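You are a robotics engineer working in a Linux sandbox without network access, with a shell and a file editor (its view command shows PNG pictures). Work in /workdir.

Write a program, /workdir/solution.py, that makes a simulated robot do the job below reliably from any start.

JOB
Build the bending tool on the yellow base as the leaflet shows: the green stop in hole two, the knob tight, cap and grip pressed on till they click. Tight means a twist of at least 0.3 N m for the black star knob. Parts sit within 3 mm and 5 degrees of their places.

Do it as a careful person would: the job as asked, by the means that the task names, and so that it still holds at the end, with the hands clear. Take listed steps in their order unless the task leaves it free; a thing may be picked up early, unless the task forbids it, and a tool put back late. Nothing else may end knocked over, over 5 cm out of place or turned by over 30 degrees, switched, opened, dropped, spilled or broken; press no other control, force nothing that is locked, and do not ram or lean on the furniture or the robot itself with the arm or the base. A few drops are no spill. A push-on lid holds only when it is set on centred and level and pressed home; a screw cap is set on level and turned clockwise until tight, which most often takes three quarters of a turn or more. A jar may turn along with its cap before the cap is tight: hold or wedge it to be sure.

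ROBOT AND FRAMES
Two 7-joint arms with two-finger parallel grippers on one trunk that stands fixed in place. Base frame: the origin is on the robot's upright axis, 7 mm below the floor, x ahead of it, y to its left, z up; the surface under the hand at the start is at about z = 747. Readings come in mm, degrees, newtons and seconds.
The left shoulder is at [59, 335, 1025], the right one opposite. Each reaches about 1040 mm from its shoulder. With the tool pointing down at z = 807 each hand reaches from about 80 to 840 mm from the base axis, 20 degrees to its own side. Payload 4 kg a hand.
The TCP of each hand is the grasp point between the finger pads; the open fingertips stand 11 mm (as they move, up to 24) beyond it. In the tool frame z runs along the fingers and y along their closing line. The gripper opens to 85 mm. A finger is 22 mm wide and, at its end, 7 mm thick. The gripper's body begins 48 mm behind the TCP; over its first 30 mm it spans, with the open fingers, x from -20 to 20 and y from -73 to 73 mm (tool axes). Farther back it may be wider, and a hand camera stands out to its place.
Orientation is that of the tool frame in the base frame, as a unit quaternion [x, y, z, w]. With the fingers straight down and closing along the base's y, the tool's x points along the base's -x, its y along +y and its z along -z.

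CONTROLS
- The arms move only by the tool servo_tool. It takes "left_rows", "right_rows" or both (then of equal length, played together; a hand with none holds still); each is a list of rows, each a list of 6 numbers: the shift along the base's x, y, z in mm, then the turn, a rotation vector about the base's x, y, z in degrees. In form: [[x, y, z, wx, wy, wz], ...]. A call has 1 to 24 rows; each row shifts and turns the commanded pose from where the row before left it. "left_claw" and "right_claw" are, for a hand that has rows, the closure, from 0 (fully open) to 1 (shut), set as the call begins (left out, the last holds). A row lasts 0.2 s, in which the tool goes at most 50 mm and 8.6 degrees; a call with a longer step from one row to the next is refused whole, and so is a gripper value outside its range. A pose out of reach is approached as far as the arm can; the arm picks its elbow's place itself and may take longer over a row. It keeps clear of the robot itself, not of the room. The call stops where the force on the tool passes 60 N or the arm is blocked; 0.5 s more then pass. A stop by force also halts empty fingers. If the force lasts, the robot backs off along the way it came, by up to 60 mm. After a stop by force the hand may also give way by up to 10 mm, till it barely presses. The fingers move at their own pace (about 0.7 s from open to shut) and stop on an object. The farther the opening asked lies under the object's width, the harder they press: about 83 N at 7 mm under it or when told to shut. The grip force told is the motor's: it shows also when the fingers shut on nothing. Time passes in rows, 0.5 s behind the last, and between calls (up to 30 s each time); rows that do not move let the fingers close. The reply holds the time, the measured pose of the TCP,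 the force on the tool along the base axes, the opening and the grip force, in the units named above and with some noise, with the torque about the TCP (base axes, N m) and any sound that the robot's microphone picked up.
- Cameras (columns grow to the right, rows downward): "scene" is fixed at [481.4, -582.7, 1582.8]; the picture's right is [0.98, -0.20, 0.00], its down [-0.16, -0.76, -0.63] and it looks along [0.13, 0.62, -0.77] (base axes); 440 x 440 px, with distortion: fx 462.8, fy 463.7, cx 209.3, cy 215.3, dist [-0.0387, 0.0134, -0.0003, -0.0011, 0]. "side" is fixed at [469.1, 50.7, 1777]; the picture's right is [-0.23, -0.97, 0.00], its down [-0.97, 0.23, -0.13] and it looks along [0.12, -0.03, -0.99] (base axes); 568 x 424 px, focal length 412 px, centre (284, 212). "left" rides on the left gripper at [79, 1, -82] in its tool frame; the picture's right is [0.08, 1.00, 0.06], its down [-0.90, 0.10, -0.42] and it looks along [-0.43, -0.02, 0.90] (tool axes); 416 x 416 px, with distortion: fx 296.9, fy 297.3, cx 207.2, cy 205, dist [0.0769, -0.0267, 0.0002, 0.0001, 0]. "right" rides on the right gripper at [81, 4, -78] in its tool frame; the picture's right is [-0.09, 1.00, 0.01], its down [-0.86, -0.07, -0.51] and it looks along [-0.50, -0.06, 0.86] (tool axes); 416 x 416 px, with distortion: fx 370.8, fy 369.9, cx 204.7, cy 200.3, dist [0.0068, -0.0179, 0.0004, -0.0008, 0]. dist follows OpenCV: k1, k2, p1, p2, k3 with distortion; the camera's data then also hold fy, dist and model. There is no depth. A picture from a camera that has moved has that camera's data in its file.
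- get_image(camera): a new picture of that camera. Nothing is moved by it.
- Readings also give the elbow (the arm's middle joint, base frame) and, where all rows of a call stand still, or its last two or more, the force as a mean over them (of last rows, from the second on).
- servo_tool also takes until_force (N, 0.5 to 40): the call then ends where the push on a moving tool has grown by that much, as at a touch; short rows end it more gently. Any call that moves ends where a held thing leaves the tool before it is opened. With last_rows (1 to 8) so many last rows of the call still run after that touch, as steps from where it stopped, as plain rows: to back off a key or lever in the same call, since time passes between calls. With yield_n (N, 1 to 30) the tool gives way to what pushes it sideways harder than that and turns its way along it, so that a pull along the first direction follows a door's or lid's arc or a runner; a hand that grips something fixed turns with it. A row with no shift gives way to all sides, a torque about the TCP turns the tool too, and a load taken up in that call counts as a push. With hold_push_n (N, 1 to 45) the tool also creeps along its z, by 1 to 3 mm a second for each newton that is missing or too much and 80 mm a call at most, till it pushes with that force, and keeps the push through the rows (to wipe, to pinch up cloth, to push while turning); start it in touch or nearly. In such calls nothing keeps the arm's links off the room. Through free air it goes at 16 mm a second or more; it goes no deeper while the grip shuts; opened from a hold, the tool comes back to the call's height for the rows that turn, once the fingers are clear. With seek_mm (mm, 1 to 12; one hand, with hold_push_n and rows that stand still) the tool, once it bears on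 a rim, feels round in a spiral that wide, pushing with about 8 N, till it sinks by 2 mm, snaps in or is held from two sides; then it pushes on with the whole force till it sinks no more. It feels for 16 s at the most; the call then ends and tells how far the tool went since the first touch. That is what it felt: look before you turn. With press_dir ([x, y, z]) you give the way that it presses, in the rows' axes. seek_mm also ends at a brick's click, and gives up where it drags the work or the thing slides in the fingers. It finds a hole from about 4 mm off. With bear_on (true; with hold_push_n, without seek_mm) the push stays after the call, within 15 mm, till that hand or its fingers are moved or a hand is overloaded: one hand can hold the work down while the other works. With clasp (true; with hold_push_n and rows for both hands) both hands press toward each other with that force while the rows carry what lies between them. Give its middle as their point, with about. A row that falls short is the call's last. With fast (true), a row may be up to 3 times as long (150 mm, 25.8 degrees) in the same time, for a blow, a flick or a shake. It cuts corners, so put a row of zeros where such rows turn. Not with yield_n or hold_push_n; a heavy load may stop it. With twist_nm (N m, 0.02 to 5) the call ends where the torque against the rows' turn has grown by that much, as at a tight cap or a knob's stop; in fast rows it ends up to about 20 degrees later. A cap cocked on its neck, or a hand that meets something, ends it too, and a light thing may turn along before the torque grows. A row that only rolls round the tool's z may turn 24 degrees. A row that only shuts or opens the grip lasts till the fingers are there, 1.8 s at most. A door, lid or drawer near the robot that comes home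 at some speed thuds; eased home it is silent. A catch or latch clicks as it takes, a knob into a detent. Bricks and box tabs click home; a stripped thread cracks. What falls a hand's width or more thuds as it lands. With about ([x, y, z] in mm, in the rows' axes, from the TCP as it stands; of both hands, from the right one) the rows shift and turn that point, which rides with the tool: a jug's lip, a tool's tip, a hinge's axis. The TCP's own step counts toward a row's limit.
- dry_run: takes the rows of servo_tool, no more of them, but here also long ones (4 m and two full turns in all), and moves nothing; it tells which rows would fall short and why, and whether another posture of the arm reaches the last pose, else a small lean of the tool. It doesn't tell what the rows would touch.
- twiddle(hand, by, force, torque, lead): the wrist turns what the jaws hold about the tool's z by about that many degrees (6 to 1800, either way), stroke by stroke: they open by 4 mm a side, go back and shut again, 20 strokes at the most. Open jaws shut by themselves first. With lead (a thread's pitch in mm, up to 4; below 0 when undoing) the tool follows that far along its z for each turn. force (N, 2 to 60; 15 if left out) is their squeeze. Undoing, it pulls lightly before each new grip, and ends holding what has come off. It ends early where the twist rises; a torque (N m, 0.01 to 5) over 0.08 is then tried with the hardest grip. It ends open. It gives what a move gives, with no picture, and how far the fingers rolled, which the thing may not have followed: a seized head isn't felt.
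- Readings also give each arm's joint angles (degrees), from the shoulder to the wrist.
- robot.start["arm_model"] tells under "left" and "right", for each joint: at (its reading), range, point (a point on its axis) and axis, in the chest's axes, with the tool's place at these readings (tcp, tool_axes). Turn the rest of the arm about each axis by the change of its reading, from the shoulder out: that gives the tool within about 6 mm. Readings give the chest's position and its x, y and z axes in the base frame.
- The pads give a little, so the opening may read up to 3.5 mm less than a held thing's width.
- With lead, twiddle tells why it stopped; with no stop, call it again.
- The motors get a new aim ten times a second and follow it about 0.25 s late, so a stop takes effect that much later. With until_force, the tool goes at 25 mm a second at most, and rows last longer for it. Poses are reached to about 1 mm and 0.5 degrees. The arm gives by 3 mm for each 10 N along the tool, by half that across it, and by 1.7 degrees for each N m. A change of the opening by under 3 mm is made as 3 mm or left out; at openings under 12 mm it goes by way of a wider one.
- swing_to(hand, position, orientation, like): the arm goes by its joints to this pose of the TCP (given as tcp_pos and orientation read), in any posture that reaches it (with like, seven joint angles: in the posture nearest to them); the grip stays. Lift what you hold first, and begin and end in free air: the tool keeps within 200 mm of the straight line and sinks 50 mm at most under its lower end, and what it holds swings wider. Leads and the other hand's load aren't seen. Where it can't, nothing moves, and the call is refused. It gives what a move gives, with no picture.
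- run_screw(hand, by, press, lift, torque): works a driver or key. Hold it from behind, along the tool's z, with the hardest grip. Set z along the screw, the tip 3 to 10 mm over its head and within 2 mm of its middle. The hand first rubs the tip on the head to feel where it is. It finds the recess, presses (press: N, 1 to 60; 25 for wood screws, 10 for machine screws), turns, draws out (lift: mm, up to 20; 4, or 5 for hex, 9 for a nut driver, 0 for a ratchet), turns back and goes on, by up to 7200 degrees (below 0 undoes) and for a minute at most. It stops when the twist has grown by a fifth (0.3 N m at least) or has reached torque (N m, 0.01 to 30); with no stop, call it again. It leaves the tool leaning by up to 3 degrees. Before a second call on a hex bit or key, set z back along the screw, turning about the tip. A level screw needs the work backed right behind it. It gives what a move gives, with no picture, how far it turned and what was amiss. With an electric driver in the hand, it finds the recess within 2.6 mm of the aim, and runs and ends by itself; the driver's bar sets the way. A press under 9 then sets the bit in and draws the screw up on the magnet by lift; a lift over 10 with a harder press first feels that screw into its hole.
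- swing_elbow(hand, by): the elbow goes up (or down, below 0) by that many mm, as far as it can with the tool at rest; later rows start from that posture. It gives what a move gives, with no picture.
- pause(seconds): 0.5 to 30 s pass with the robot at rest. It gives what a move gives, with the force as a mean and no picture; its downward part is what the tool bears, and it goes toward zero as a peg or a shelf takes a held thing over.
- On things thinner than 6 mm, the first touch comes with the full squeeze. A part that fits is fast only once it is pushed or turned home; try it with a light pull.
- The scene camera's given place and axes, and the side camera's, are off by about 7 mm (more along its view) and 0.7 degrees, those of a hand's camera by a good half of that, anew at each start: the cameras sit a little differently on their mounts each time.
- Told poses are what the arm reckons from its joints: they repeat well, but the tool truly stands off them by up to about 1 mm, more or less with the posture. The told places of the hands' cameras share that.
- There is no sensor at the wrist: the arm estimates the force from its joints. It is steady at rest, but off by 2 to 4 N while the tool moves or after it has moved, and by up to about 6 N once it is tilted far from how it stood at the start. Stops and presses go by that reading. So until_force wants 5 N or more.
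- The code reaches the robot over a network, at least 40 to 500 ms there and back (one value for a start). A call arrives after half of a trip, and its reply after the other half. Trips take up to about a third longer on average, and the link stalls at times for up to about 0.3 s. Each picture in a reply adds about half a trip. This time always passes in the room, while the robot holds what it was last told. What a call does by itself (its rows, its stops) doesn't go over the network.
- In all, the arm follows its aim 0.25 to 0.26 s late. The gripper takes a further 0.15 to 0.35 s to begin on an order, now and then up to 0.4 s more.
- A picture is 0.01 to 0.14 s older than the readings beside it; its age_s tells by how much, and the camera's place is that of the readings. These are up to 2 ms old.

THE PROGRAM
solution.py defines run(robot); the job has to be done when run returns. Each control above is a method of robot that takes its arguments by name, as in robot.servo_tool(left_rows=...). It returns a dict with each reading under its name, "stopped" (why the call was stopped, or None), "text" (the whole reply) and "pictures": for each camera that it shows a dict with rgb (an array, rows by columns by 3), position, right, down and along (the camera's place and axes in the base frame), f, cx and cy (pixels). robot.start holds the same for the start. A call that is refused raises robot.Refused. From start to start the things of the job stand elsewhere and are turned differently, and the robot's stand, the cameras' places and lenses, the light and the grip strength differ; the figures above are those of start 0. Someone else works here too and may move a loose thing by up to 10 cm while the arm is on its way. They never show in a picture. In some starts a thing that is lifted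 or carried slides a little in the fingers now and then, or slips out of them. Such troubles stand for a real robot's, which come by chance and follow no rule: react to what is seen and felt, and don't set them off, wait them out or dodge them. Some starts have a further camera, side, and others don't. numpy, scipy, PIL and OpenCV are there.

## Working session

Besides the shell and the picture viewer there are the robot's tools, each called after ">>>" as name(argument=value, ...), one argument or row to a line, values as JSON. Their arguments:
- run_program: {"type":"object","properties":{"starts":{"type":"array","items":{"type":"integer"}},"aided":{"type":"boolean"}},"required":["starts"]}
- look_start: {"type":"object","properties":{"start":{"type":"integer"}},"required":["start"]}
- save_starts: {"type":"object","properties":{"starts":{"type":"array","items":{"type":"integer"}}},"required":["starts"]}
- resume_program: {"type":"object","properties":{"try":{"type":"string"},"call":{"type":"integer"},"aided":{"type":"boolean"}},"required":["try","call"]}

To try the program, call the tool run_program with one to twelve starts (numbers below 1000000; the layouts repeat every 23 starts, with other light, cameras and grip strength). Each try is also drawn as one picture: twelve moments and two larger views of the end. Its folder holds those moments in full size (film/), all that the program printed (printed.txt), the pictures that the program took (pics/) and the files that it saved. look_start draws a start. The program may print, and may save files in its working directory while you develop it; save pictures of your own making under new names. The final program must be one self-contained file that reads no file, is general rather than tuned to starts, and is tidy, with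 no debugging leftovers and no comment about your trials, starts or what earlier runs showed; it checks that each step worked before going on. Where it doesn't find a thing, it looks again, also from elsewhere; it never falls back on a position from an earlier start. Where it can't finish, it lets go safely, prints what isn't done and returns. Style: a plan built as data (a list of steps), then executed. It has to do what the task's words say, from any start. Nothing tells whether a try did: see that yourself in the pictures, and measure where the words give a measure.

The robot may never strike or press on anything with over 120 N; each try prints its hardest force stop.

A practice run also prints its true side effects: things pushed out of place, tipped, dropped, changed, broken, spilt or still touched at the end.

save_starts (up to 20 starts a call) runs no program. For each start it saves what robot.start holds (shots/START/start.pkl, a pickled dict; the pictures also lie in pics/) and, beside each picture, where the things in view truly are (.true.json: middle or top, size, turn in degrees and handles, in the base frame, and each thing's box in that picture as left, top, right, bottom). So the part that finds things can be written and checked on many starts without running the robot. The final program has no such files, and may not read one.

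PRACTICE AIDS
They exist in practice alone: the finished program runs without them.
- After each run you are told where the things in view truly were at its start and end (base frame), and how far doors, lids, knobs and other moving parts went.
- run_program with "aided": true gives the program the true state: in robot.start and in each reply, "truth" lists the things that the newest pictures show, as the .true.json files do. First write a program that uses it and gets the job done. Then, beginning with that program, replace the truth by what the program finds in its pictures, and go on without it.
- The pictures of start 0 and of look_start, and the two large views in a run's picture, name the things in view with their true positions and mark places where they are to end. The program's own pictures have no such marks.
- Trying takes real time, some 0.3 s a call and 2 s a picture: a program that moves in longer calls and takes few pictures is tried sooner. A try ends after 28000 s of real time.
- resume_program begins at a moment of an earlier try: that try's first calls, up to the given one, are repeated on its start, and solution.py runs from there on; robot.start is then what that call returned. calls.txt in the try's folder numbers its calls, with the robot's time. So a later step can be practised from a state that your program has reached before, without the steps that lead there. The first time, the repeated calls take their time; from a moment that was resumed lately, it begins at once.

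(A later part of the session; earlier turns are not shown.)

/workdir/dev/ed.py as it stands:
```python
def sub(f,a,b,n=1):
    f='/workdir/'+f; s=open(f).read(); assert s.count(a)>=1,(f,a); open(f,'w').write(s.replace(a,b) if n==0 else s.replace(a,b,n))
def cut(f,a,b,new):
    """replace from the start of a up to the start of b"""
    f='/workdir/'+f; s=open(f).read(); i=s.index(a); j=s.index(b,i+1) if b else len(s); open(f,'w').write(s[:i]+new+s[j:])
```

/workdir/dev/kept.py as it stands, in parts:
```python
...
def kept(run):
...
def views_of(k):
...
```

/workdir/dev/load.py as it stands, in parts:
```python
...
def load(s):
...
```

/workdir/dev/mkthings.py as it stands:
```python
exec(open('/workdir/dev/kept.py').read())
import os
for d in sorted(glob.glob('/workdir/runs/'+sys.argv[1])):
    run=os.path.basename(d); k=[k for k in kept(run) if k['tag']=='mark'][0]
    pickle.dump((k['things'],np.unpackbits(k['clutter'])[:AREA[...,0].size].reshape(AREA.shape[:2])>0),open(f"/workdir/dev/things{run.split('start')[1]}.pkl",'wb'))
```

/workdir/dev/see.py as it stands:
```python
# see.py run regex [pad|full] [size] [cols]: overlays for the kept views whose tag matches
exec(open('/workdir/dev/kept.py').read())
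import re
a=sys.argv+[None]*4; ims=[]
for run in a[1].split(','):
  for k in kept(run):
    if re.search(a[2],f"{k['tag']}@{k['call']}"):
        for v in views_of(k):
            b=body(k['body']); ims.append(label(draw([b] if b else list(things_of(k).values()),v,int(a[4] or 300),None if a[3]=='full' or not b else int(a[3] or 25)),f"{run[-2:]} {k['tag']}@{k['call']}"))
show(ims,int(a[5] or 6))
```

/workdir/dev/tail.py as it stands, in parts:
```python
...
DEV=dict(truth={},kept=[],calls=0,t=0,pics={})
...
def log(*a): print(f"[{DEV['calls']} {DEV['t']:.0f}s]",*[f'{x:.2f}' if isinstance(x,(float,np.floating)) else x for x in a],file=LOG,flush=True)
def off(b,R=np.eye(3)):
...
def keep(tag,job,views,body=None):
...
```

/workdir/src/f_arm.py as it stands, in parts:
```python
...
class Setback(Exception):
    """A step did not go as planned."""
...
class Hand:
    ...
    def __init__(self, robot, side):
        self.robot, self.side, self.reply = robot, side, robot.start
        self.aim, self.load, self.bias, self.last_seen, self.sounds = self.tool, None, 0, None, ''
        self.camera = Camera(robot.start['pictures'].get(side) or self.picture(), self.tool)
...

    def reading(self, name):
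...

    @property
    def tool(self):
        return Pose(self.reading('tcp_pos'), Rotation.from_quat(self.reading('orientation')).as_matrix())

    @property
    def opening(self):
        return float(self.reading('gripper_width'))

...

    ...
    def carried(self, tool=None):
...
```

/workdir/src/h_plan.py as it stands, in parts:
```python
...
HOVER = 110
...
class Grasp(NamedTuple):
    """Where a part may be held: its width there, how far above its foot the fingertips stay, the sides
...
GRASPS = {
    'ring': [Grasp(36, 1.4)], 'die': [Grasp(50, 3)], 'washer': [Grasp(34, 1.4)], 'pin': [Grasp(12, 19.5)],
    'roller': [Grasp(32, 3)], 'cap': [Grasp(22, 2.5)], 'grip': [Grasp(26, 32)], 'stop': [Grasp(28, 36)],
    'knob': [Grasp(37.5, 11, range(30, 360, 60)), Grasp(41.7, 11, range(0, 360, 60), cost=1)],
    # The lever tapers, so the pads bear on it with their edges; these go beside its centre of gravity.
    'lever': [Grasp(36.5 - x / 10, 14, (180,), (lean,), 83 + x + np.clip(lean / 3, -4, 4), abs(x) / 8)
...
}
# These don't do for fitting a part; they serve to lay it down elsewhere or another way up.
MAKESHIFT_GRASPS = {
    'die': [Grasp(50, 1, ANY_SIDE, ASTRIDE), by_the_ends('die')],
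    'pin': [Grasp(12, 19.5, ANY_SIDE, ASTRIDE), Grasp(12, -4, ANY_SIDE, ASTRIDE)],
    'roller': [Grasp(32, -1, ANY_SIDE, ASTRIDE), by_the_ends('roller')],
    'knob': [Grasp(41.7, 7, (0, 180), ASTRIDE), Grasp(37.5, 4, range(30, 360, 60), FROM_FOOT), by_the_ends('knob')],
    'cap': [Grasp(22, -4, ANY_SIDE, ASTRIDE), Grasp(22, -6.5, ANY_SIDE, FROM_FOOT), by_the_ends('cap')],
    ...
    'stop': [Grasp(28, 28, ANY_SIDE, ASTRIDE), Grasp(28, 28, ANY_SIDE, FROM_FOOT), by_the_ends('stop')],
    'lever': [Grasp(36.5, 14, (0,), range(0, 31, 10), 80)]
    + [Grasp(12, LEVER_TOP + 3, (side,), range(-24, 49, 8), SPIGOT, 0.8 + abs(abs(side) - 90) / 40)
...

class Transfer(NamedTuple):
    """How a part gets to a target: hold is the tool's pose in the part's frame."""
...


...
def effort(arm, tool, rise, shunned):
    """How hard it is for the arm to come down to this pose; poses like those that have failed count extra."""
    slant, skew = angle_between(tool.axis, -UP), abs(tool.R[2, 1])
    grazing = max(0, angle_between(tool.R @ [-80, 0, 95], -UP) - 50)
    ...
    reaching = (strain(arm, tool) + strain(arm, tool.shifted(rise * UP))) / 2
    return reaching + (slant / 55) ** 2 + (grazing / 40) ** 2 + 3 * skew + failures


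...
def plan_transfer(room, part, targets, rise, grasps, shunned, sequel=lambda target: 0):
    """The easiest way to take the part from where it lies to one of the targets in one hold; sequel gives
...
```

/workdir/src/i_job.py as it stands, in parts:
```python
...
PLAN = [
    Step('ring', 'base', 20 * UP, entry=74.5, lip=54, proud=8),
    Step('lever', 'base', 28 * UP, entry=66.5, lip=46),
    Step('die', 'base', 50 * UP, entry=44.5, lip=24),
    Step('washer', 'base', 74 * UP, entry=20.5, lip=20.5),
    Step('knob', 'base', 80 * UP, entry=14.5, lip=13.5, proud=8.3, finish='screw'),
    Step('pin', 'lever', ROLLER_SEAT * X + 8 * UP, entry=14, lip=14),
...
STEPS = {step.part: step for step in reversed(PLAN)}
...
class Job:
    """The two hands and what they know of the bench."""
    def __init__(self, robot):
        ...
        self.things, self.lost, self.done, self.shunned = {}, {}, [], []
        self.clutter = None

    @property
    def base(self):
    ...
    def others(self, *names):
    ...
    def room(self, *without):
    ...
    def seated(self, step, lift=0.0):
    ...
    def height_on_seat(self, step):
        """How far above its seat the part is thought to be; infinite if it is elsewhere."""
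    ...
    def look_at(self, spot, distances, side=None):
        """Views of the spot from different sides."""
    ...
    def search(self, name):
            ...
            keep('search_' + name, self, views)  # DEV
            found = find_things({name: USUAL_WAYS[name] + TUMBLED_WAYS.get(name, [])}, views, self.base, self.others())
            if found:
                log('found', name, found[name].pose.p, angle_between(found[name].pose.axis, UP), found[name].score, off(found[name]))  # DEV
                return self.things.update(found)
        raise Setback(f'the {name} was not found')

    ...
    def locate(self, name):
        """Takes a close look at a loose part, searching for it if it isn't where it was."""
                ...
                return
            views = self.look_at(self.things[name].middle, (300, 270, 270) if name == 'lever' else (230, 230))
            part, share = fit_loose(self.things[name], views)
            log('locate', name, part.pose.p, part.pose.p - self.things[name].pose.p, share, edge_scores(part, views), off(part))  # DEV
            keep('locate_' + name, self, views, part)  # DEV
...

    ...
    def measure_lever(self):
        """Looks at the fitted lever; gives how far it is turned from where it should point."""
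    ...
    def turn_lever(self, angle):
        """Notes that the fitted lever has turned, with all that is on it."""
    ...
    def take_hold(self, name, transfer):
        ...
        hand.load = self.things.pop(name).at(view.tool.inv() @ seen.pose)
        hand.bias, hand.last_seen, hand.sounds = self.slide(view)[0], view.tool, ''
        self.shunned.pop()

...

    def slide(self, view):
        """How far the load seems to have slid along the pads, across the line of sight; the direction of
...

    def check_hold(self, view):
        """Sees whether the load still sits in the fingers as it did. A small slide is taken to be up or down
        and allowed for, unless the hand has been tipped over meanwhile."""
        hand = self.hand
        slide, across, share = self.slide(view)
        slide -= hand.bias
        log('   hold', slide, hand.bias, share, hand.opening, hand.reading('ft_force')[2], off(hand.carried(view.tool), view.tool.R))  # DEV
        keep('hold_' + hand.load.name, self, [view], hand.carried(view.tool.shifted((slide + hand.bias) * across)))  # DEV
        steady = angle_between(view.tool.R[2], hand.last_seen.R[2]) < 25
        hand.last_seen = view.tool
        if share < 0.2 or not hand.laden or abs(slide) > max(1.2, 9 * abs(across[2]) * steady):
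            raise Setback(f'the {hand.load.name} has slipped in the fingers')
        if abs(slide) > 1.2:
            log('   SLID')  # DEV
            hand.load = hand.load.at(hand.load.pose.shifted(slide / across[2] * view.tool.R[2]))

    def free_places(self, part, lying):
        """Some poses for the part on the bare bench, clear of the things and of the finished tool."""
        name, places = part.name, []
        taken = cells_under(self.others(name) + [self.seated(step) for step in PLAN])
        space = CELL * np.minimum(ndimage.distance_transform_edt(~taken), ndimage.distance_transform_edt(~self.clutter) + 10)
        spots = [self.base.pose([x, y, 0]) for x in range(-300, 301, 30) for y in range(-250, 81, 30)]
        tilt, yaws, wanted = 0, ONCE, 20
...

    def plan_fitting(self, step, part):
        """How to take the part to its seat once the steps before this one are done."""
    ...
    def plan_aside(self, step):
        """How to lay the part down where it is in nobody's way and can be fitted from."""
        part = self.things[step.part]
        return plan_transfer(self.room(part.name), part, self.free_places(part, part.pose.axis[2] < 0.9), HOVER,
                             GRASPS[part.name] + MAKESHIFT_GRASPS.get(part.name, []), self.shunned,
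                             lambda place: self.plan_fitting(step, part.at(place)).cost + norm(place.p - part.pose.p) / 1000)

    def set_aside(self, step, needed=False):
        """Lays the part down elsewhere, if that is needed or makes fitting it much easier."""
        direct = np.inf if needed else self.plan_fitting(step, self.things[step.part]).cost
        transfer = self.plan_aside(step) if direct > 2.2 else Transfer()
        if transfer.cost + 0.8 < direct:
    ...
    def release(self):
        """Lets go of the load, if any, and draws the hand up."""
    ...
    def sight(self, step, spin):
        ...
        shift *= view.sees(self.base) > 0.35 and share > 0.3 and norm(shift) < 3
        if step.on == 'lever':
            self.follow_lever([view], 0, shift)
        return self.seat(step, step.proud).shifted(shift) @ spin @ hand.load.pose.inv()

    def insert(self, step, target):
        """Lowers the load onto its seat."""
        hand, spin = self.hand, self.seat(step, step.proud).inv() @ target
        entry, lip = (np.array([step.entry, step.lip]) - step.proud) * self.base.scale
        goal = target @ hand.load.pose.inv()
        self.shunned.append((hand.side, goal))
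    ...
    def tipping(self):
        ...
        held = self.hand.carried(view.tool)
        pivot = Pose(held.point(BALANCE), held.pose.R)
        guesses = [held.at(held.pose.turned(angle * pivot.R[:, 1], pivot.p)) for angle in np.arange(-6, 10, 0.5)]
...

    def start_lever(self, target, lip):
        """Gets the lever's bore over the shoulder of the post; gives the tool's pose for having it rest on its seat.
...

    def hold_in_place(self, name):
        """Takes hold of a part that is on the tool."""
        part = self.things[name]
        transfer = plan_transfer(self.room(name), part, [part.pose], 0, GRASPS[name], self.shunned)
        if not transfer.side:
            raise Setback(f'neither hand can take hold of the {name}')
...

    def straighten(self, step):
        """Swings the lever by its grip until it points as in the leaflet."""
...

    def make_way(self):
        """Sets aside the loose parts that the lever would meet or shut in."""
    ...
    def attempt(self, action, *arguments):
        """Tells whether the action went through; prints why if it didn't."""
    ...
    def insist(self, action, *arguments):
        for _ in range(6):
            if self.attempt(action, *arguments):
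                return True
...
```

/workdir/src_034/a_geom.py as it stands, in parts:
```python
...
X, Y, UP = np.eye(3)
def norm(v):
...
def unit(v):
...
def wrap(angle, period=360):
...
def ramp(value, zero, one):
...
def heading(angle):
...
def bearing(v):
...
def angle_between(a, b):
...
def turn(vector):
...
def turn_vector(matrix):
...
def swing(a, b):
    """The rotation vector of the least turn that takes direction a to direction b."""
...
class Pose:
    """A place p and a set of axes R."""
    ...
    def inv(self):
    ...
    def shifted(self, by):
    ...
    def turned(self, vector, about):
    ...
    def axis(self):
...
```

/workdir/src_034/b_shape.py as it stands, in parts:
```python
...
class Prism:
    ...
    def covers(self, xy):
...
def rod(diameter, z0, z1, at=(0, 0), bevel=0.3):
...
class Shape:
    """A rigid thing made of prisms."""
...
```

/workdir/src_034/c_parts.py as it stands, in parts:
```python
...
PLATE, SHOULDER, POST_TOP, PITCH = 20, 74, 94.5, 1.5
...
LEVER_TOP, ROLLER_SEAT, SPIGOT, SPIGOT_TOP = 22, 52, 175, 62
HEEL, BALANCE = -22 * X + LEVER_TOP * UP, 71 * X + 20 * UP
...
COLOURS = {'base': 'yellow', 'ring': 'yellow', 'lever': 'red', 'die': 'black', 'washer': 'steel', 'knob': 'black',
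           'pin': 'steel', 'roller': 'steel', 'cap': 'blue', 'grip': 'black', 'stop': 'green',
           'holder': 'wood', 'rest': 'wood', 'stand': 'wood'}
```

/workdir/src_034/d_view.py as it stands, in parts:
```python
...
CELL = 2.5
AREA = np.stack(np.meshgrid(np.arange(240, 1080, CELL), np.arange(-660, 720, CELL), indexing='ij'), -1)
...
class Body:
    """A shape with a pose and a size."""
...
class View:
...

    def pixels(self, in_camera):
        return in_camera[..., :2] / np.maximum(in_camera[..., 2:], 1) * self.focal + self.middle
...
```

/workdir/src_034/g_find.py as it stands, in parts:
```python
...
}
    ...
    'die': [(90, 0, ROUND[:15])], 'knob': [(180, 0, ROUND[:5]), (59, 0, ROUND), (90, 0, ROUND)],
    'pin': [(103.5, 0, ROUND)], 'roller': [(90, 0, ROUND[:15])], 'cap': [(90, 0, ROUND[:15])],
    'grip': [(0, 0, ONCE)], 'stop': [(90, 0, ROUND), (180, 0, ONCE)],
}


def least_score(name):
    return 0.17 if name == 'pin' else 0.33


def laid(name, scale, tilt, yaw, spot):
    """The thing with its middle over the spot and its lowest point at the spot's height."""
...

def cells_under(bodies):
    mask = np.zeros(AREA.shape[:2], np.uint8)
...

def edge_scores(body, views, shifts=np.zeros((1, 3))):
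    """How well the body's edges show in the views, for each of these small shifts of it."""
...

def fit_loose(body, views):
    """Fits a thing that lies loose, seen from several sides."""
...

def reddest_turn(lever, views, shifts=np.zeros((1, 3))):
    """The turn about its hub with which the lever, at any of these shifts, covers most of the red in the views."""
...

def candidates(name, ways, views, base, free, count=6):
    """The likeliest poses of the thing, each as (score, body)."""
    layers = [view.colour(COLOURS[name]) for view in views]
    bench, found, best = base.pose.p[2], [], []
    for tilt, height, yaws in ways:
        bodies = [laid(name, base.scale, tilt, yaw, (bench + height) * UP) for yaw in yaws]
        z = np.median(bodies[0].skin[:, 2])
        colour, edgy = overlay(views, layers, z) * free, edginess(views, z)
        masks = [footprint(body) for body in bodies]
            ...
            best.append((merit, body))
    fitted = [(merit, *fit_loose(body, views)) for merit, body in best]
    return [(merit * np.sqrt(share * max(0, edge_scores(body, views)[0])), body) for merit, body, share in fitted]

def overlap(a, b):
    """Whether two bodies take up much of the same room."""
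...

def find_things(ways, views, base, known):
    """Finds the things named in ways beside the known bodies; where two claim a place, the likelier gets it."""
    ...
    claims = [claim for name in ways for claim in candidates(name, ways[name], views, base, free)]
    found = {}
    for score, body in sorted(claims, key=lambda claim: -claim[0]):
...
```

```bash
cd /workdir && export OMP_NUM_THREADS=1; python - <<'E'
exec(open('/workdir/dev/ed.py').read())
G='src/g_find.py'
sub(G,"""'cap': [(90, 0, ROUND[:15])],
    'grip': [(0, 0, ONCE)], 'stop': [(90, 0, ROUND), (180, 0, ONCE)],
}
""","""'cap': [(90, 0, ROUND[:15])],
    'grip': [(0, 0, ONCE), (180, 0, ONCE)], 'stop': [(90, 0, ROUND), (180, 0, ONCE)],
}


def all_ways(name):
    \"\"\"How a part may lie after a fall, on the bench or on the base.\"\"\"
    ways = USUAL_WAYS[name] + TUMBLED_WAYS.get(name, [])
    return list(dict.fromkeys(ways + [(tilt, PLATE, yaws) for tilt, _, yaws in ways]))
""")
cut(G,'def cells_under','def edge_scores','''def cells_under(bodies, level=-np.inf):
    """Where in the work area these bodies reach above the level."""
    mask = np.zeros(AREA.shape[:2], np.uint8)
    for body in bodies:
        for solid in body.shape.solids:
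            rims = body.point([[*xy, z] for xy in solid.ring for z in (solid.z0, solid.z1)])
            if rims[:, 2].max() > level:
                cells = np.rint((rims[:, :2] - AREA[0, 0]) / CELL)[:, ::-1]
                cv2.fillConvexPoly(mask, cv2.convexHull(cells.astype(np.int32)), 1)
    return mask > 0


''')
cut(G,'def fit_loose','def reddest_turn','''def socket(cap, views):
    """How plainly a hole shows in the face taken for the cap's open end."""
    hole = Body('hole', cap.pose, cap.scale, Shape(rod(8, -0.5, 0.5)))
    return sum(ramp(cap.pose.axis @ unit(cap.pose.p - view.pose.p), 0.15, 0.5) * (edge_scores(hole, [view])[0] - 0.25)
               for view in views)


def fit_lying(body, views, roll=0, pitch=0, others=()):
    return fit(body, views, (5, 5, 3), (roll, pitch, 8), others, (7, 5, 3, 2.5), Pose(body.middle, turn(body.pose.yaw * UP)))


def fit_lever(lever, views):
    """Fits the loose lever; its spigot tells best how far it has rolled."""
    def rolled(angle):
        return lever.at(lever.pose.turned(angle * lever.pose.R[:, 0], lever.point(LEVER_TOP * UP)))

    def merit(seen, share):
        return share + edge_scores(Body('spigot', seen.pose, seen.scale, Shape(seen.shape.prisms[2])), views)[0]

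    lever, _ = fit_lying(lever, views, 6, 6)
    lever, _ = max((fit_lying(rolled(angle), views, 6, 6) for angle in range(-20, 21, 10)), key=lambda pair: merit(*pair))
    roll = np.degrees(lever.pose.R[2, 1])
    return fit_lying(rolled(-roll), views, 0, 6) if abs(roll) < 2.2 else fit_lying(lever, views, 6, 6)


def slant(body):
    """How far the body is tilted from the nearest way in which it would rest by itself."""
    return min(abs(angle_between(body.pose.axis, UP) - tilt) for tilt, _, _ in all_ways(body.name))


def fit_loose(body, views, props=()):
    """Fits a thing that lies loose, seen from several sides; it may lean on one of the props."""
    views = [view for view in views if view.sees(body)]
    if body.name == 'lever':
        return fit_lever(body, views)
    props = [prop for prop in props if gap(body, prop) < 10]
    body, share = fit_lying(body, views, others=props)
    if props:
        guesses = [body.at(body.pose.turned(angle * heading(side), body.middle).shifted(angle / 5 * UP))
                   for angle in (12, 35) for side in range(0, 360, 45)]
        leaning, more = max((fit_lying(guess, views, 12, 12, props) for guess in guesses), key=lambda pair: pair[1])
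        if slant(body) > 1 or slant(leaning) > 5 and more > share + 0.08 and min(gap(leaning, prop) for prop in props) < 4:
            body, share = leaning, more
    if body.name == 'cap' or body.name == 'grip' and abs(body.pose.axis[2]) < 0.8:
        reverse = body.at(body.pose.turned(180 * body.pose.R[:, 1], body.middle))
        body = max(body, reverse, key=lambda way: (socket if body.name == 'cap' else grooves)(way, views))
        return fit_lying(body, views, others=props)
    return body, share


def fit_held(part, view, play=10):
    """Fits the load as it may have slid along the pads by up to the play. The lever may also have tipped;
    of the small parts only the slide across the line of sight can be told."""
    slides = np.arange(-play, play + 0.1)
    if part.name == 'lever':
        frame = Pose(part.point(BALANCE), part.pose.R)
        shifts, tips = [(x, 0, z / 1.7) for x in slides[slides < 4] for z in slides[slides < 6]], np.arange(-6, 10, 0.75)
        freedom = (0.2 + play / 5, 0.2, 0.2 + play / 5), (0, 3, 0.3)
    else:
        frame, shifts, tips, freedom = view.sightline, slides[:, None] * X, ONCE, ((2, 0.2, 0), (0, 0, 0))
    shifts = np.array(shifts) @ frame.R.T
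    guesses = [part.pose.turned(tip * frame.R[:, 1], frame.p) for tip in tips]
    scores = np.array([edge_scores(part.at(guess), [view], shifts) - norm(shifts) / 50 for guess in guesses])
    which, shift = np.unravel_index(scores.argmax(), scores.shape)
    return fit(part.at(guesses[which].shifted(shifts[shift])), [view], *freedom, reaches=(4, 3, 2.5), frame=frame)


''')
sub(G,'def candidates(name, ways, views, base, free, count=6):','def candidates(name, ways, views, base, known, fallen, count=6):')
sub(G,"""    bench, found, best = base.pose.p[2], [], []
    for tilt, height, yaws in ways:
""","""    bench, found, best = base.pose.p[2], [], []
    seen = (norm(AREA - base.pose.p[:2]) < 560) & (sum(view.from_above(view.clear, bench) for view in views) > 1.5)
    for tilt, height, yaws in ways:
        free = seen & ~cells_under([body for body in known if COLOURS.get(body.name) != 'wood'], bench + height + 3)
""")
sub(G,"fitted = [(merit, *fit_loose(body, views)) for merit, body in best]","fitted = [(merit, *fit_loose(body, views, known if fallen else ())) for merit, body in best]")
cut(G,'def find_things','    found = {}','''def find_things(ways, views, base, known, fallen=False):
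    """Finds the things named in ways beside the known bodies; where two claim a place, the likelier gets it."""
    claims = [claim for name in ways for claim in candidates(name, ways[name], views, base, known, fallen)]
''')
sub(G,'def overlap(a, b):','''def gap(a, b):
    return cKDTree(b.skin).query(a.skin[::3])[0].min()


def overlap(a, b):''')
J='src/i_job.py'
sub(J,"find_things({name: USUAL_WAYS[name] + TUMBLED_WAYS.get(name, [])}, views, self.base, self.others())","find_things({name: all_ways(name)}, views, self.base, self.others(), fallen=True)")
sub(J,"        self.clutter = None\n","        self.clutter, self.strayed = None, set()\n")
sub(J,"                return self.things.update(found)","                self.strayed.add(name)\n                return self.things.update(found)")
sub(J,"""            views = self.look_at(self.things[name].middle, (300, 270, 270) if name == 'lever' else (230, 230))
            part, share = fit_loose(self.things[name], views)
""","""            strayed = name in self.strayed
            views = self.look_at(self.things[name].middle, (300, 270, 270) if name == 'lever' else (230,) * (2 + 2 * strayed))
            part, share = fit_loose(self.things[name], views, self.others(name) if strayed else ())
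""")
sub(J,"log('locate', name, part.pose.p, part.pose.p - self.things[name].pose.p, share,","log('locate', name, part.pose.p, part.pose.p - self.things[name].pose.p, angle_between(part.pose.axis, UP), share,")
sub(J,"""        hand.bias, hand.last_seen, hand.sounds = self.slide(view)[0], view.tool, ''
""","""        hand.bias, hand.last_seen, hand.sounds = seen.pose.inv() @ fit_held(seen, view, 3)[0].pose, view.tool, ''
""")
cut(J,'    def slide(self, view):','    def free_places','''    def check_hold(self, view):
        """Sees whether the load still sits in the fingers as it did. A small slide is allowed for; that of
        a round part is taken to be up or down, unless the hand has been tipped over meanwhile."""
        hand, across = self.hand, view.sightline.R[:, 0]
        held = hand.carried(view.tool)
        seen, share = fit_held(held, view)
        pose, limit = seen.pose @ hand.bias.inv(), 9
        slide = norm(held.at(pose).middle - held.middle) / 2
        if held.name != 'lever':
            slide = (pose.p - held.pose.p) @ across
            pose = held.pose.shifted(slide / across[2] * UP)
            limit *= abs(across[2]) * (angle_between(view.tool.R[2], hand.last_seen.R[2]) < 25)
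        log('   hold', slide, hand.bias.p, share, hand.opening, hand.reading('ft_force')[2], off(held, view.tool.R))  # DEV
        keep('hold_' + held.name, self, [view], seen)  # DEV
        hand.last_seen = view.tool
        if share < 0.2 or not hand.laden or abs(slide) > max(1.2, limit):
            raise Setback(f'the {held.name} has slipped in the fingers')
        if abs(slide) > 1.2:
            log('   SLID', off(held.at(pose), view.tool.R))  # DEV
            hand.load = held.at(view.tool.inv() @ pose)

''')
cut(J,"        pivot = Pose(held.point(BALANCE), held.pose.R)","    def start_lever","""        seen, _ = fit_held(held, view, 0)
        keep('tipping', self, [view], seen)  # DEV
        return turn_vector(held.pose.R.T @ seen.pose.R)[1]

""")
sub('src/f_arm.py',"self.tool, None, 0, None, ''","self.tool, None, None, None, ''")
sub('src/d_view.py',"""    def pixels(self""","""    @property
    def sightline(self):
        \"\"\"A frame between the pads whose z points away from the camera.\"\"\"
        return self.tool @ Pose(15 * UP, turn(swing(UP, 15 * UP - self.camera.mount.p)))

    def pixels(self""")
sub(J,"lip=13.5, proud=8.3","lip=14.5, proud=8.3")
E
cat > dev/t_hold.py <<'E'
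# replays check_hold and tipping on the kept views
exec(open('/workdir/dev/kept.py').read())
import os
for d in sorted(sum((glob.glob('/workdir/runs/'+a) for a in sys.argv[1:]),[])):
    run=os.path.basename(d); out=[]; tips=[]
    for k in kept(run):
        if k['tag'].startswith('shut_'):
            v=views_of(k)[0]; seen=body(k['body']); load=seen.at(v.tool.inv()@seen.pose); bias=seen.pose.inv()@fit_held(seen,v,3)[0].pose; out.append('| '+seen.name[:3]); level=None
        if k['tag'].startswith('hold_'):
            v=views_of(k)[0]; held=load.at(v.tool@load.pose); s,share=fit_held(held,v); pose=s.pose@bias.inv(); across=v.sightline.R[:,0]
            slide=norm(held.at(pose).middle-held.middle)/2
            if held.name!='lever': slide=(pose.p-held.pose.p)@across; pose=held.pose.shifted(slide/across[2]*UP)
            if abs(slide)>0.6 or share<0.3: out.append(f"{slide:.1f}({share:.2f})")
            if abs(slide)>1.2: load=held.at(v.tool.inv()@pose); out.append(str(np.round((held.at(pose).middle-k['truth'][held.name]['centre'])@v.tool.R,1)))
        if k['tag']=='tipping':
            v=views_of(k)[0]; l=body(k['load']); held=l.at(v.tool@l.pose); tips.append((turn_vector(held.pose.R.T@fit_held(held,v,0)[0].pose.R)[1],turn_vector(held.pose.R.T@body(k['body']).pose.R)[1]))
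    print(run,*out); 
    if tips: print('    tip diff',np.abs(np.diff(tips,axis=1)).max().round(2))
E
python dev/t_hold.py '034_*' | sed -E 's/ +/ /g'
```

```text
034_start1 | rin | lev | die | was | kno | pin 0.7(0.40) | rol | cap | gri -0.7(0.42) | sto
 tip diff 0.22
034_start10 | rin | lev | lev | die | was | kno | pin -1.3(0.37) [-0.2 -0.1 -2.9] 1.4(0.42) [-0.6 0.1 -0.5] | rol | cap | gri | sto -1.5(0.39) [ 1. -0.2 -3.4] 2.1(0.36) [0.7 0. 0.5]
 tip diff 0.01
034_start12 | rin | kno | lev 2.2(0.81) [ 1.3 0.2 -0. ] | lev 3.2(0.68) [ 0.4 -0.4 -0.4] | lev | die | die | was | kno | kno | pin | rol
 tip diff 17.58
034_start17 | rin | rin | gri | lev | die | was | kno | pin | rol | cap -0.6(0.40) | gri | sto | sto | gri
 tip diff 0.01
034_start22 | rin | lev | die | die 1.8(0.44) [-0.3 0.3 -3.1] | was | kno | pin | rol | cap
 tip diff 0.03
034_start7 | rin | rin | cap | lev 1.3(0.57) [ 1.7 -1.6 -4. ] | lev | die | was | kno | pin -0.8(0.33) | rol | cap | gri | sto | gri
 tip diff 0.02
```

```bash
cd /workdir && export OMP_NUM_THREADS=1; python - <<'E'
exec(open('/workdir/dev/ed.py').read())
G='src/g_find.py'
sub(G,"slides = np.arange(-play, play + 0.1)","slides = np.arange(-play, play + 0.1, 0.5)")
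sub(G,"[(x, 0, z / 1.7) for x in slides[slides < 4] for z in slides[slides < 6]]","[(x, 0, z / 2) for x in slides[slides < 4][::2] for z in slides[slides < 6][::3]]")
E
python dev/t_hold.py '034_start1?' '034_start22' '033_start16' '033_start7' '032_start5' | sed -E 's/ +/ /g'; python dev/see.py 034_start22,034_start10 'hold_die@3|shut_die@29|hold_stop|shut_stop' 25 260 6
```

```text
032_start5 | rin | lev 2.3(0.62) [ 1.7 -1.9 -3.8] | lev | lev | die | was | kno | pin | rol | cap | gri | sto
033_start16 | rin | pin | lev 1.2(0.50) | lev | die | was | kno | pin | rol | cap | gri -0.6(0.45) | sto 1.9(0.50) [-0.7 -0.5 0.8] | gri
033_start7 | rin | cap | lev 1.4(0.61) [ 1.9 -1.1 -2.8] | lev | lev | die | was | kno | pin | rol | cap | gri -0.2(0.04) | gri -4.3(0.38) [ 1. -0.6 -5.4] | sto | gri
034_start10 | rin | lev | lev | die | was | kno | pin 0.9(0.45) 1.2(0.38) | rol | cap | gri | sto
 tip diff 0.01
034_start12 | rin | kno | lev 1.7(0.74) [-0.3 0.2 0.4] | lev 3.2(0.68) [ 0.4 -0.4 -0.4] | lev | die | die | was | kno | kno | pin | rol
 tip diff 17.58
034_start17 | rin | rin | gri | lev | die | was | kno | pin | rol | cap -0.6(0.40) | gri | sto | sto | gri
 tip diff 0.01
034_start22 | rin | lev | die | die 1.8(0.44) [-0.3 0.3 -3.2] | was | kno | pin | rol | cap
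 tip diff 0.03
```

View /workdir/pics/m.png

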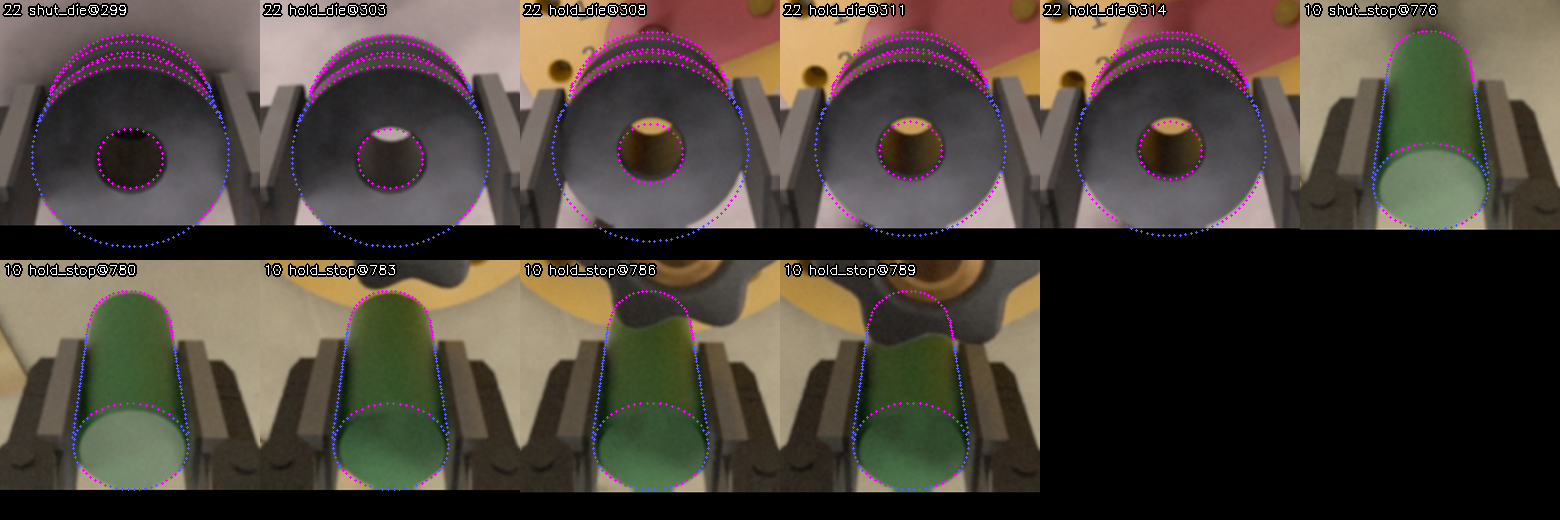

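```bash
cd /workdir && export OMP_NUM_THREADS=1; python dev/mkthings.py '03[234]_*' ; ls dev/things*.pkl | tr '\n' ' '; cat > dev/mc.py <<'E'
exec(open('/workdir/dev/common.py').read()); exec(open('/workdir/dev/tail.py').read())
import collections
rng=np.random.default_rng(int(sys.argv[1])); files=sorted(glob.glob('/workdir/dev/things*.pkl')); N=collections.Counter(); F=collections.Counter()
def can(j,part):
    t=plan_transfer(j.room(part.name),part,[part.pose],HOVER,GRASPS[part.name]+MAKESHIFT_GRASPS.get(part.name,[]),[]); return bool(t.side)
t0=time.time()
while time.time()-t0<float(sys.argv[2]):
    f=rng.choice(files); th,cl=pickle.load(open(f,'rb'))
    j=Job.__new__(Job); j.things={n:Body(n,Pose(p,R),k) for n,p,R,k in th}; j.done=[]; j.shunned=[]; j.clutter=cl
    k=rng.choice([0,2,3,4,5,6,7,8,9]); step=PLAN[k]; n=step.part
    if n not in j.things: continue
    for s in PLAN[:k]: j.things[s.part]=j.seated(s); j.done.append(s.part)
    a,b=j.things[n].middle,j.seated(step).middle; spot=a+(b-a)*np.clip(rng.uniform(-0.3,1),0,1)+rng.normal(0,20,3); spot[2]=j.base.pose.p[2]
    if norm((spot-j.base.pose.p)[:2])<72*j.base.scale: spot[2]+=20*j.base.scale
    tilt=LYING[n] if n in LYING and (n=='grip' or rng.random()<0.5) else 0
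    part=laid(n,j.base.scale,tilt,rng.uniform(0,360),spot)
    def inside(o):
        p=o.local(part.skin[::3]); return np.any([s.covers(p[:,:2])&(p[:,2]>s.z0+.3)&(p[:,2]<s.z1-.3) for s in o.shape.solids])
    if any(inside(o) for o in j.others(n)): continue
    j.things[n]=part; key=n,tilt>0; N[key]+=1
    if not can(j,part):
        F[key]+=1; fix=''
        if 'lever' in j.done:
            for ang in (-45,45):
                j.turn_lever(ang); fix+=f' {ang}:{can(j,part)}'; j.turn_lever(-ang)
        q=j.base.local(part.middle)
        print(f[-6:-4],n,tilt,f'r {norm(q[:2]):.0f} b {bearing(q):.0f} z {q[2]:.0f}',[o.name for o in j.others(n) if gap(part,o)<25],fix,flush=True)
print({f'{k[0]}{"_"*k[1]}':f'{F[k]}/{N[k]}' for k in sorted(N)})
E
python dev/mc.py 1 150 > /tmp/mc1 & python dev/mc.py 2 150 > /tmp/mc2; wait; cat /tmp/mc1 /tmp/mc2 | cut -c1-330
```

```text
dev/things0.pkl dev/things1.pkl dev/things10.pkl dev/things11.pkl dev/things12.pkl dev/things13.pkl dev/things14.pkl dev/things2.pkl dev/things3.pkl dev/things4.pkl dev/things5.pkl dev/things6.pkl dev/things7.pkl dev/things8.pkl dev/things9.pkl s2 pin 103.5 r 71 b 5 z 29 ['base', 'die', 'lever']  -45:True 45:False
14 grip 90 r 154 b -12 z 13 ['lever']  -45:True 45:True
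14 pin 103.5 r 44 b 13 z 29 ['base', 'lever', 'ring', 'die']  -45:True 45:False
12 pin 103.5 r 49 b -18 z 29 ['base', 'lever', 'die', 'ring']  -45:False 45:False
s7 cap 90 r 148 b 7 z 11 ['lever']  -45:True 45:True
11 cap 90 r 131 b -1 z 11 ['lever']  -45:True 45:True
s3 grip 90 r 160 b -4 z 13 ['lever']  -45:True 45:True
s4 cap 90 r 108 b -4 z 11 ['base', 'lever']  -45:True 45:True
s7 roller 0 r 60 b -25 z 30 ['base', 'lever', 'die', 'pin']  -45:False 45:True
s7 cap 90 r 61 b 17 z 31 ['base', 'lever', 'roller', 'pin']  -45:True 45:False
s8 grip 90 r 172 b -7 z 13 ['lever']  -45:True 45:True
s9 roller 90 r 183 b -4 z 16 ['lever']  -45:True 45:True
s6 cap 0 r 47 b 125 z 27 ['base', 'lever', 'ring', 'die']  -45:False 45:False
s2 grip 90 r 149 b -6 z 13 ['lever']  -45:True 45:True
11 cap 0 r 151 b 0 z 7 []  -45:True 45:True
12 knob 0 r 117 b -8 z 12 ['base', 'lever']  -45:True 45:True
s8 grip 90 r 113 b 6 z 13 ['base', 'lever']  -45:True 45:False
s4 cap 90 r 99 b 6 z 11 ['base', 'lever', 'stop']  -45:False 45:False
s5 die 0 r 103 b -10 z 12 ['base', 'lever']  -45:True 45:True
12 cap 90 r 183 b -8 z 11 ['lever']  -45:True 45:True
13 cap 90 r 154 b -8 z 11 ['lever']  -45:True 45:True
s2 pin 103.5 r 65 b 155 z 29 ['base', 'die', 'lever', 'ring']  -45:False 45:False
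s7 cap 0 r 143 b -0 z 7 []  -45:True 45:True
{'cap': '3/10', 'cap_': '7/14', 'die': '1/7', 'die_': '0/13', 'grip_': '5/31', 'knob': '1/6', 'knob_': '0/14', 'pin': '0/7', 'pin_': '4/8', 'ring': '0/12', 'roller': '1/15', 'roller_': '1/10', 'stop': '0/9', 'stop_': '0/11', 'washer': '0/11'}
s5 cap 90 r 182 b 3 z 11 ['lever']  -45:True 45:True
11 roller 90 r 147 b 13 z 16 ['lever']  -45:True 45:True
13 roller 90 r 98 b -5 z 16 ['base', 'lever']  -45:True 45:True
s0 knob 0 r 132 b 6 z 12 ['lever']  -45:True 45:True
12 knob 90 r 172 b -6 z 19 ['lever', 'cap']  -45:True 45:True
13 cap 90 r 150 b -12 z 11 ['lever']  -45:True 45:True
s3 ring 0 r 93 b 136 z 4 ['base', 'rest'] 
s6 grip 90 r 167 b 3 z 13 ['lever']  -45:True 45:True
13 cap 90 r 119 b -6 z 11 ['lever']  -45:True 45:True
s8 grip 90 r 178 b -5 z 13 ['lever']  -45:True 45:True
12 knob 0 r 105 b 10 z 12 ['base', 'lever']  -45:True 45:True
11 roller 90 r 157 b -1 z 16 ['lever']  -45:True 45:True
s7 cap 0 r 69 b -8 z 27 ['base', 'lever', 'roller', 'pin']  -45:True 45:True
11 grip 90 r 163 b 11 z 13 ['lever']  -45:True 45:True
s3 grip 90 r 134 b -10 z 13 ['base', 'lever']  -45:True 45:True
13 cap 0 r 150 b -5 z 7 []  -45:True 45:True
s6 pin 103.5 r 34 b 175 z 29 ['base', 'lever', 'ring', 'die']  -45:False 45:False
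13 cap 90 r 89 b 4 z 11 ['base', 'lever']  -45:True 45:True
s1 cap 0 r 36 b 1 z 27 ['base', 'lever', 'die', 'ring', 'roller', 'pin']  -45:False 45:False
s4 stop 90 r 114 b 9 z 14 ['base', 'lever']  -45:True 45:True
11 grip 90 r 172 b 3 z 13 ['lever']  -45:True 45:True
s8 grip 90 r 167 b 2 z 13 ['lever']  -45:True 45:True
s9 cap 0 r 65 b -23 z 27 ['base', 'lever', 'roller', 'pin']  -45:False 45:True
s2 grip 90 r 123 b -19 z 13 ['base', 'lever']  -45:True 45:True
s1 pin 0 r 35 b -174 z 44 ['base', 'lever', 'die', 'ring', 'washer', 'knob']  -45:False 45:False
{'cap': '4/13', 'cap_': '4/9', 'die': '0/10', 'die_': '0/9', 'grip_': '7/27', 'knob': '2/10', 'knob_': '1/9', 'pin': '1/17', 'pin_': '1/3', 'ring': '1/12', 'roller': '0/10', 'roller_': '3/10', 'stop': '0/9', 'stop_': '1/8', 'washer': '0/17'}Traceback (most recent call last):
  File "/workdir/dev/mkthings.py", line 4, in <module>
    run=os.path.basename(d); k=[k for k in kept(run) if k['tag']=='mark'][0]
                                           ~~~~^^^^^
  File "<string>", line 4, in kept
IndexError: list index out of range
```

```bash
cd /workdir && export OMP_NUM_THREADS=1; python - <<'E'
exec(open('/workdir/dev/ed.py').read())
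J='src/i_job.py'; H='src/h_plan.py'
sub('dev/mkthings.py',"k=[k for k in kept(run) if k['tag']=='mark'][0]","k=[k for k in kept(run) if k['tag']=='mark']\n    if not k: continue\n    k=k[0]")
cut(H,"    'lever': [Grasp(36.5, 14, (0,), range(0, 31, 10), 80)]","class Transfer","""    'lever': [Grasp(36.5, 14, (0,), range(0, 31, 10), 80), *SPIGOT_GRASPS],
}


""")
sub(H,"# These don't do for fitting a part;","""SPIGOT_GRASPS = [Grasp(12, LEVER_TOP + 3, (side,), range(-24, 49, 8), SPIGOT, 0.8 + abs(abs(side) - 90) / 40)
                 for side in (-115, -90, -65, 65, 90, 115)]
# These don't do for fitting a part;""")
cut(J,"    def hold_in_place","        if not transfer.side",'''    def hold_in_place(self, name):
        """Takes hold of a part that is on the tool."""
        part, grasps = self.things[name], SPIGOT_GRASPS if name == 'lever' else GRASPS[name]
        transfer = plan_transfer(self.room(name), part, [part.pose], 0, grasps, self.shunned)
''')
cut(J,"    def straighten","    def make_way",'''    def swing_lever(self, angle):
        """Turns the fitted lever by its grip, or by its spigot while that is bare."""
        name = 'grip' if self.height_on_seat(STEPS['grip']) < np.inf else 'lever'
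        handle, spigot = self.things[name], Pose(self.things['lever'].point(SPIGOT * X))
        self.hold_in_place(name)
        hand, start = self.hand, self.hand.aim
        self.things[name], hand.load = handle, None
        for part in np.linspace(0, angle, int(abs(angle) / 8) + 2)[1:]:
            hand.go(start.shifted(spigot.turned(part * UP, self.base.pose.p).p - spigot.p), 4, until_force=15)
        self.turn_lever(angle)
        self.release()

    def straighten(self, step):
        """Swings the lever until it points as in the leaflet; roughly will do for fitting a part to it."""
        for tolerance in (0.5, 0.6, 0.8, 1.0):
            askew = self.measure_lever()
            log('askew', askew)  # DEV
            if abs(askew) < (15 if step.on == 'lever' else tolerance):
                return
            self.swing_lever(-askew)
        raise Setback('the lever does not point as it should')

    def uncover(self, step):
        """Swings the lever off a part that it shuts in, sets the part aside and swings the lever back."""
        def frees(angle):
            sweep = [lever.at(lever.pose.turned(part * UP, lever.pose.p)) for part in np.linspace(0, angle, 12)]
            if min(gap(swung, body) for swung in sweep for body in self.others('base', *self.done)) < 2:
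                return False
            self.turn_lever(angle)
            transfer = self.plan_aside(step)
            self.turn_lever(-angle)
            return bool(transfer.side)

        self.measure_lever()
        lever = self.things['lever']
        angle = next(filter(frees, (-25, 25, -45, 45)), 0)
        log('uncover', angle)  # DEV
        if angle:
            self.swing_lever(angle)
            self.locate(step.part)
            self.set_aside(step, needed=True)
            self.swing_lever(-self.measure_lever())

''')
cut(J,"        if step.on == 'lever':\n            self.measure_lever()","        if not transfer.side",'''        if step.on == 'lever':
            self.straighten(step)
        self.locate(step.part)
        self.set_aside(step)
        transfer = self.plan_fitting(step, self.things[step.part])
        if not transfer.side and 'lever' in self.done:
            self.uncover(step)
            transfer = self.plan_fitting(step, self.things[step.part])
''')
sub(J,"""        direct = np.inf if needed else self.plan_fitting(step, self.things[step.part]).cost
""","""        part = self.things[step.part]
        leaning = part.name != 'lever' and slant(part) > 4
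        direct = np.inf if needed or leaning else self.plan_fitting(step, part).cost
""")
sub(J,"""        name, places = part.name, []
        taken = cells_under(self.others(name) + [self.seated(step) for step in PLAN])
""","""        name, places, lever = part.name, [], self.seated(STEPS['lever'])
        askew = wrap(self.things['lever'].pose.yaw - lever.pose.yaw) if 'lever' in self.done else 0
        halfway = lever.at(lever.pose.turned(askew / 2 * UP, lever.pose.p))
        taken = cells_under([*self.others(name), *map(self.seated, PLAN), halfway])
""")
sub(J,"for _ in range(6):\n            if self.attempt(action","for _ in range(8):\n            if self.attempt(action")
sub(H,"slant, skew = angle_between(tool.axis, -UP), abs(tool.R[2, 1])","lean, skew = angle_between(tool.axis, -UP), abs(tool.R[2, 1])")
sub(H,"(slant / 55)","(lean / 55)")
E
python dev/mkthings.py '03[234]_*'; W=150 ./lg 034_start12 530 610 'hover|sight|parked|track|dip'; python dev/see.py 034_start12 'inspect_washer' 25 260 6
```

```text
537 inspect die [0.23 -0.08 0.4] 1.11 0.00 0.76 err [0.2 0.3 0.7] tilt 1
537 == step 3 washer
544 locate washer [597.43 108.86 747.17] [-0.31 -0.01 0.15] 0.85 [0.84] err [-0.6 -0.1 1.] tilt 0
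544 fit washer right cost 0.21 pick yaw 28 slant 12 [637. 30. 23. 50. -26.] place [649. -79. 809.] yaw 34 slant 12 [591. 42. 17. 47. -0.]
556 shut 0.39 31.70 31.97 80.3 [0.37 -0.05 0.] 0.69 err [-0.3 -0.6 1.] tilt 0
560 hold -0.00 -0.00 0.63 31.70 -2.00 err [0. -0.1 -0.7] tilt 0
565 hold 0.10 -0.00 0.74 31.70 -1.80 err [-0.3 0.1 -1.4] tilt 0
568 hold 0.09 -0.00 0.78 31.70 1.10 err [0.1 -0.3 -1.3] tilt 0
571 hold 0.11 -0.00 0.75 31.70 0.30 err [0.1 0.5 -1.3] tilt 0
574 poke 0 0.25 [0.58 0.38 0.35] [0.8 0.1 -0.3]
583 inspect washer [0.9 0.32 3.44] 0.62 0.00 0.71 err [-0.1 -0.3 2.9] tilt 1
583 in place washer right cost 0.18 pick yaw 35 slant 0 [655. 34. 16. 70. 3.] place [650. -78. 812.] yaw 35 slant 0 [655. 34. 16. 70. 3.]
595 SETBACK the fingers did not close on the washer 
599 == step 3 washer
606 inspect washer [-0.58 0.4 1.23] 0.34 0.00 0.69 err [-0.6 -0.2 0.6] tilt 1
606 == step 4 knobTraceback (most recent call last):
  File "/workdir/dev/mkthings.py", line 4, in <module>
    run=os.path.basename(d); k=[k for k in kept(run) if k['tag']=='mark']
                                           ~~~~^^^^^
  File "<string>", line 4, in kept
IndexError: list index out of range
```

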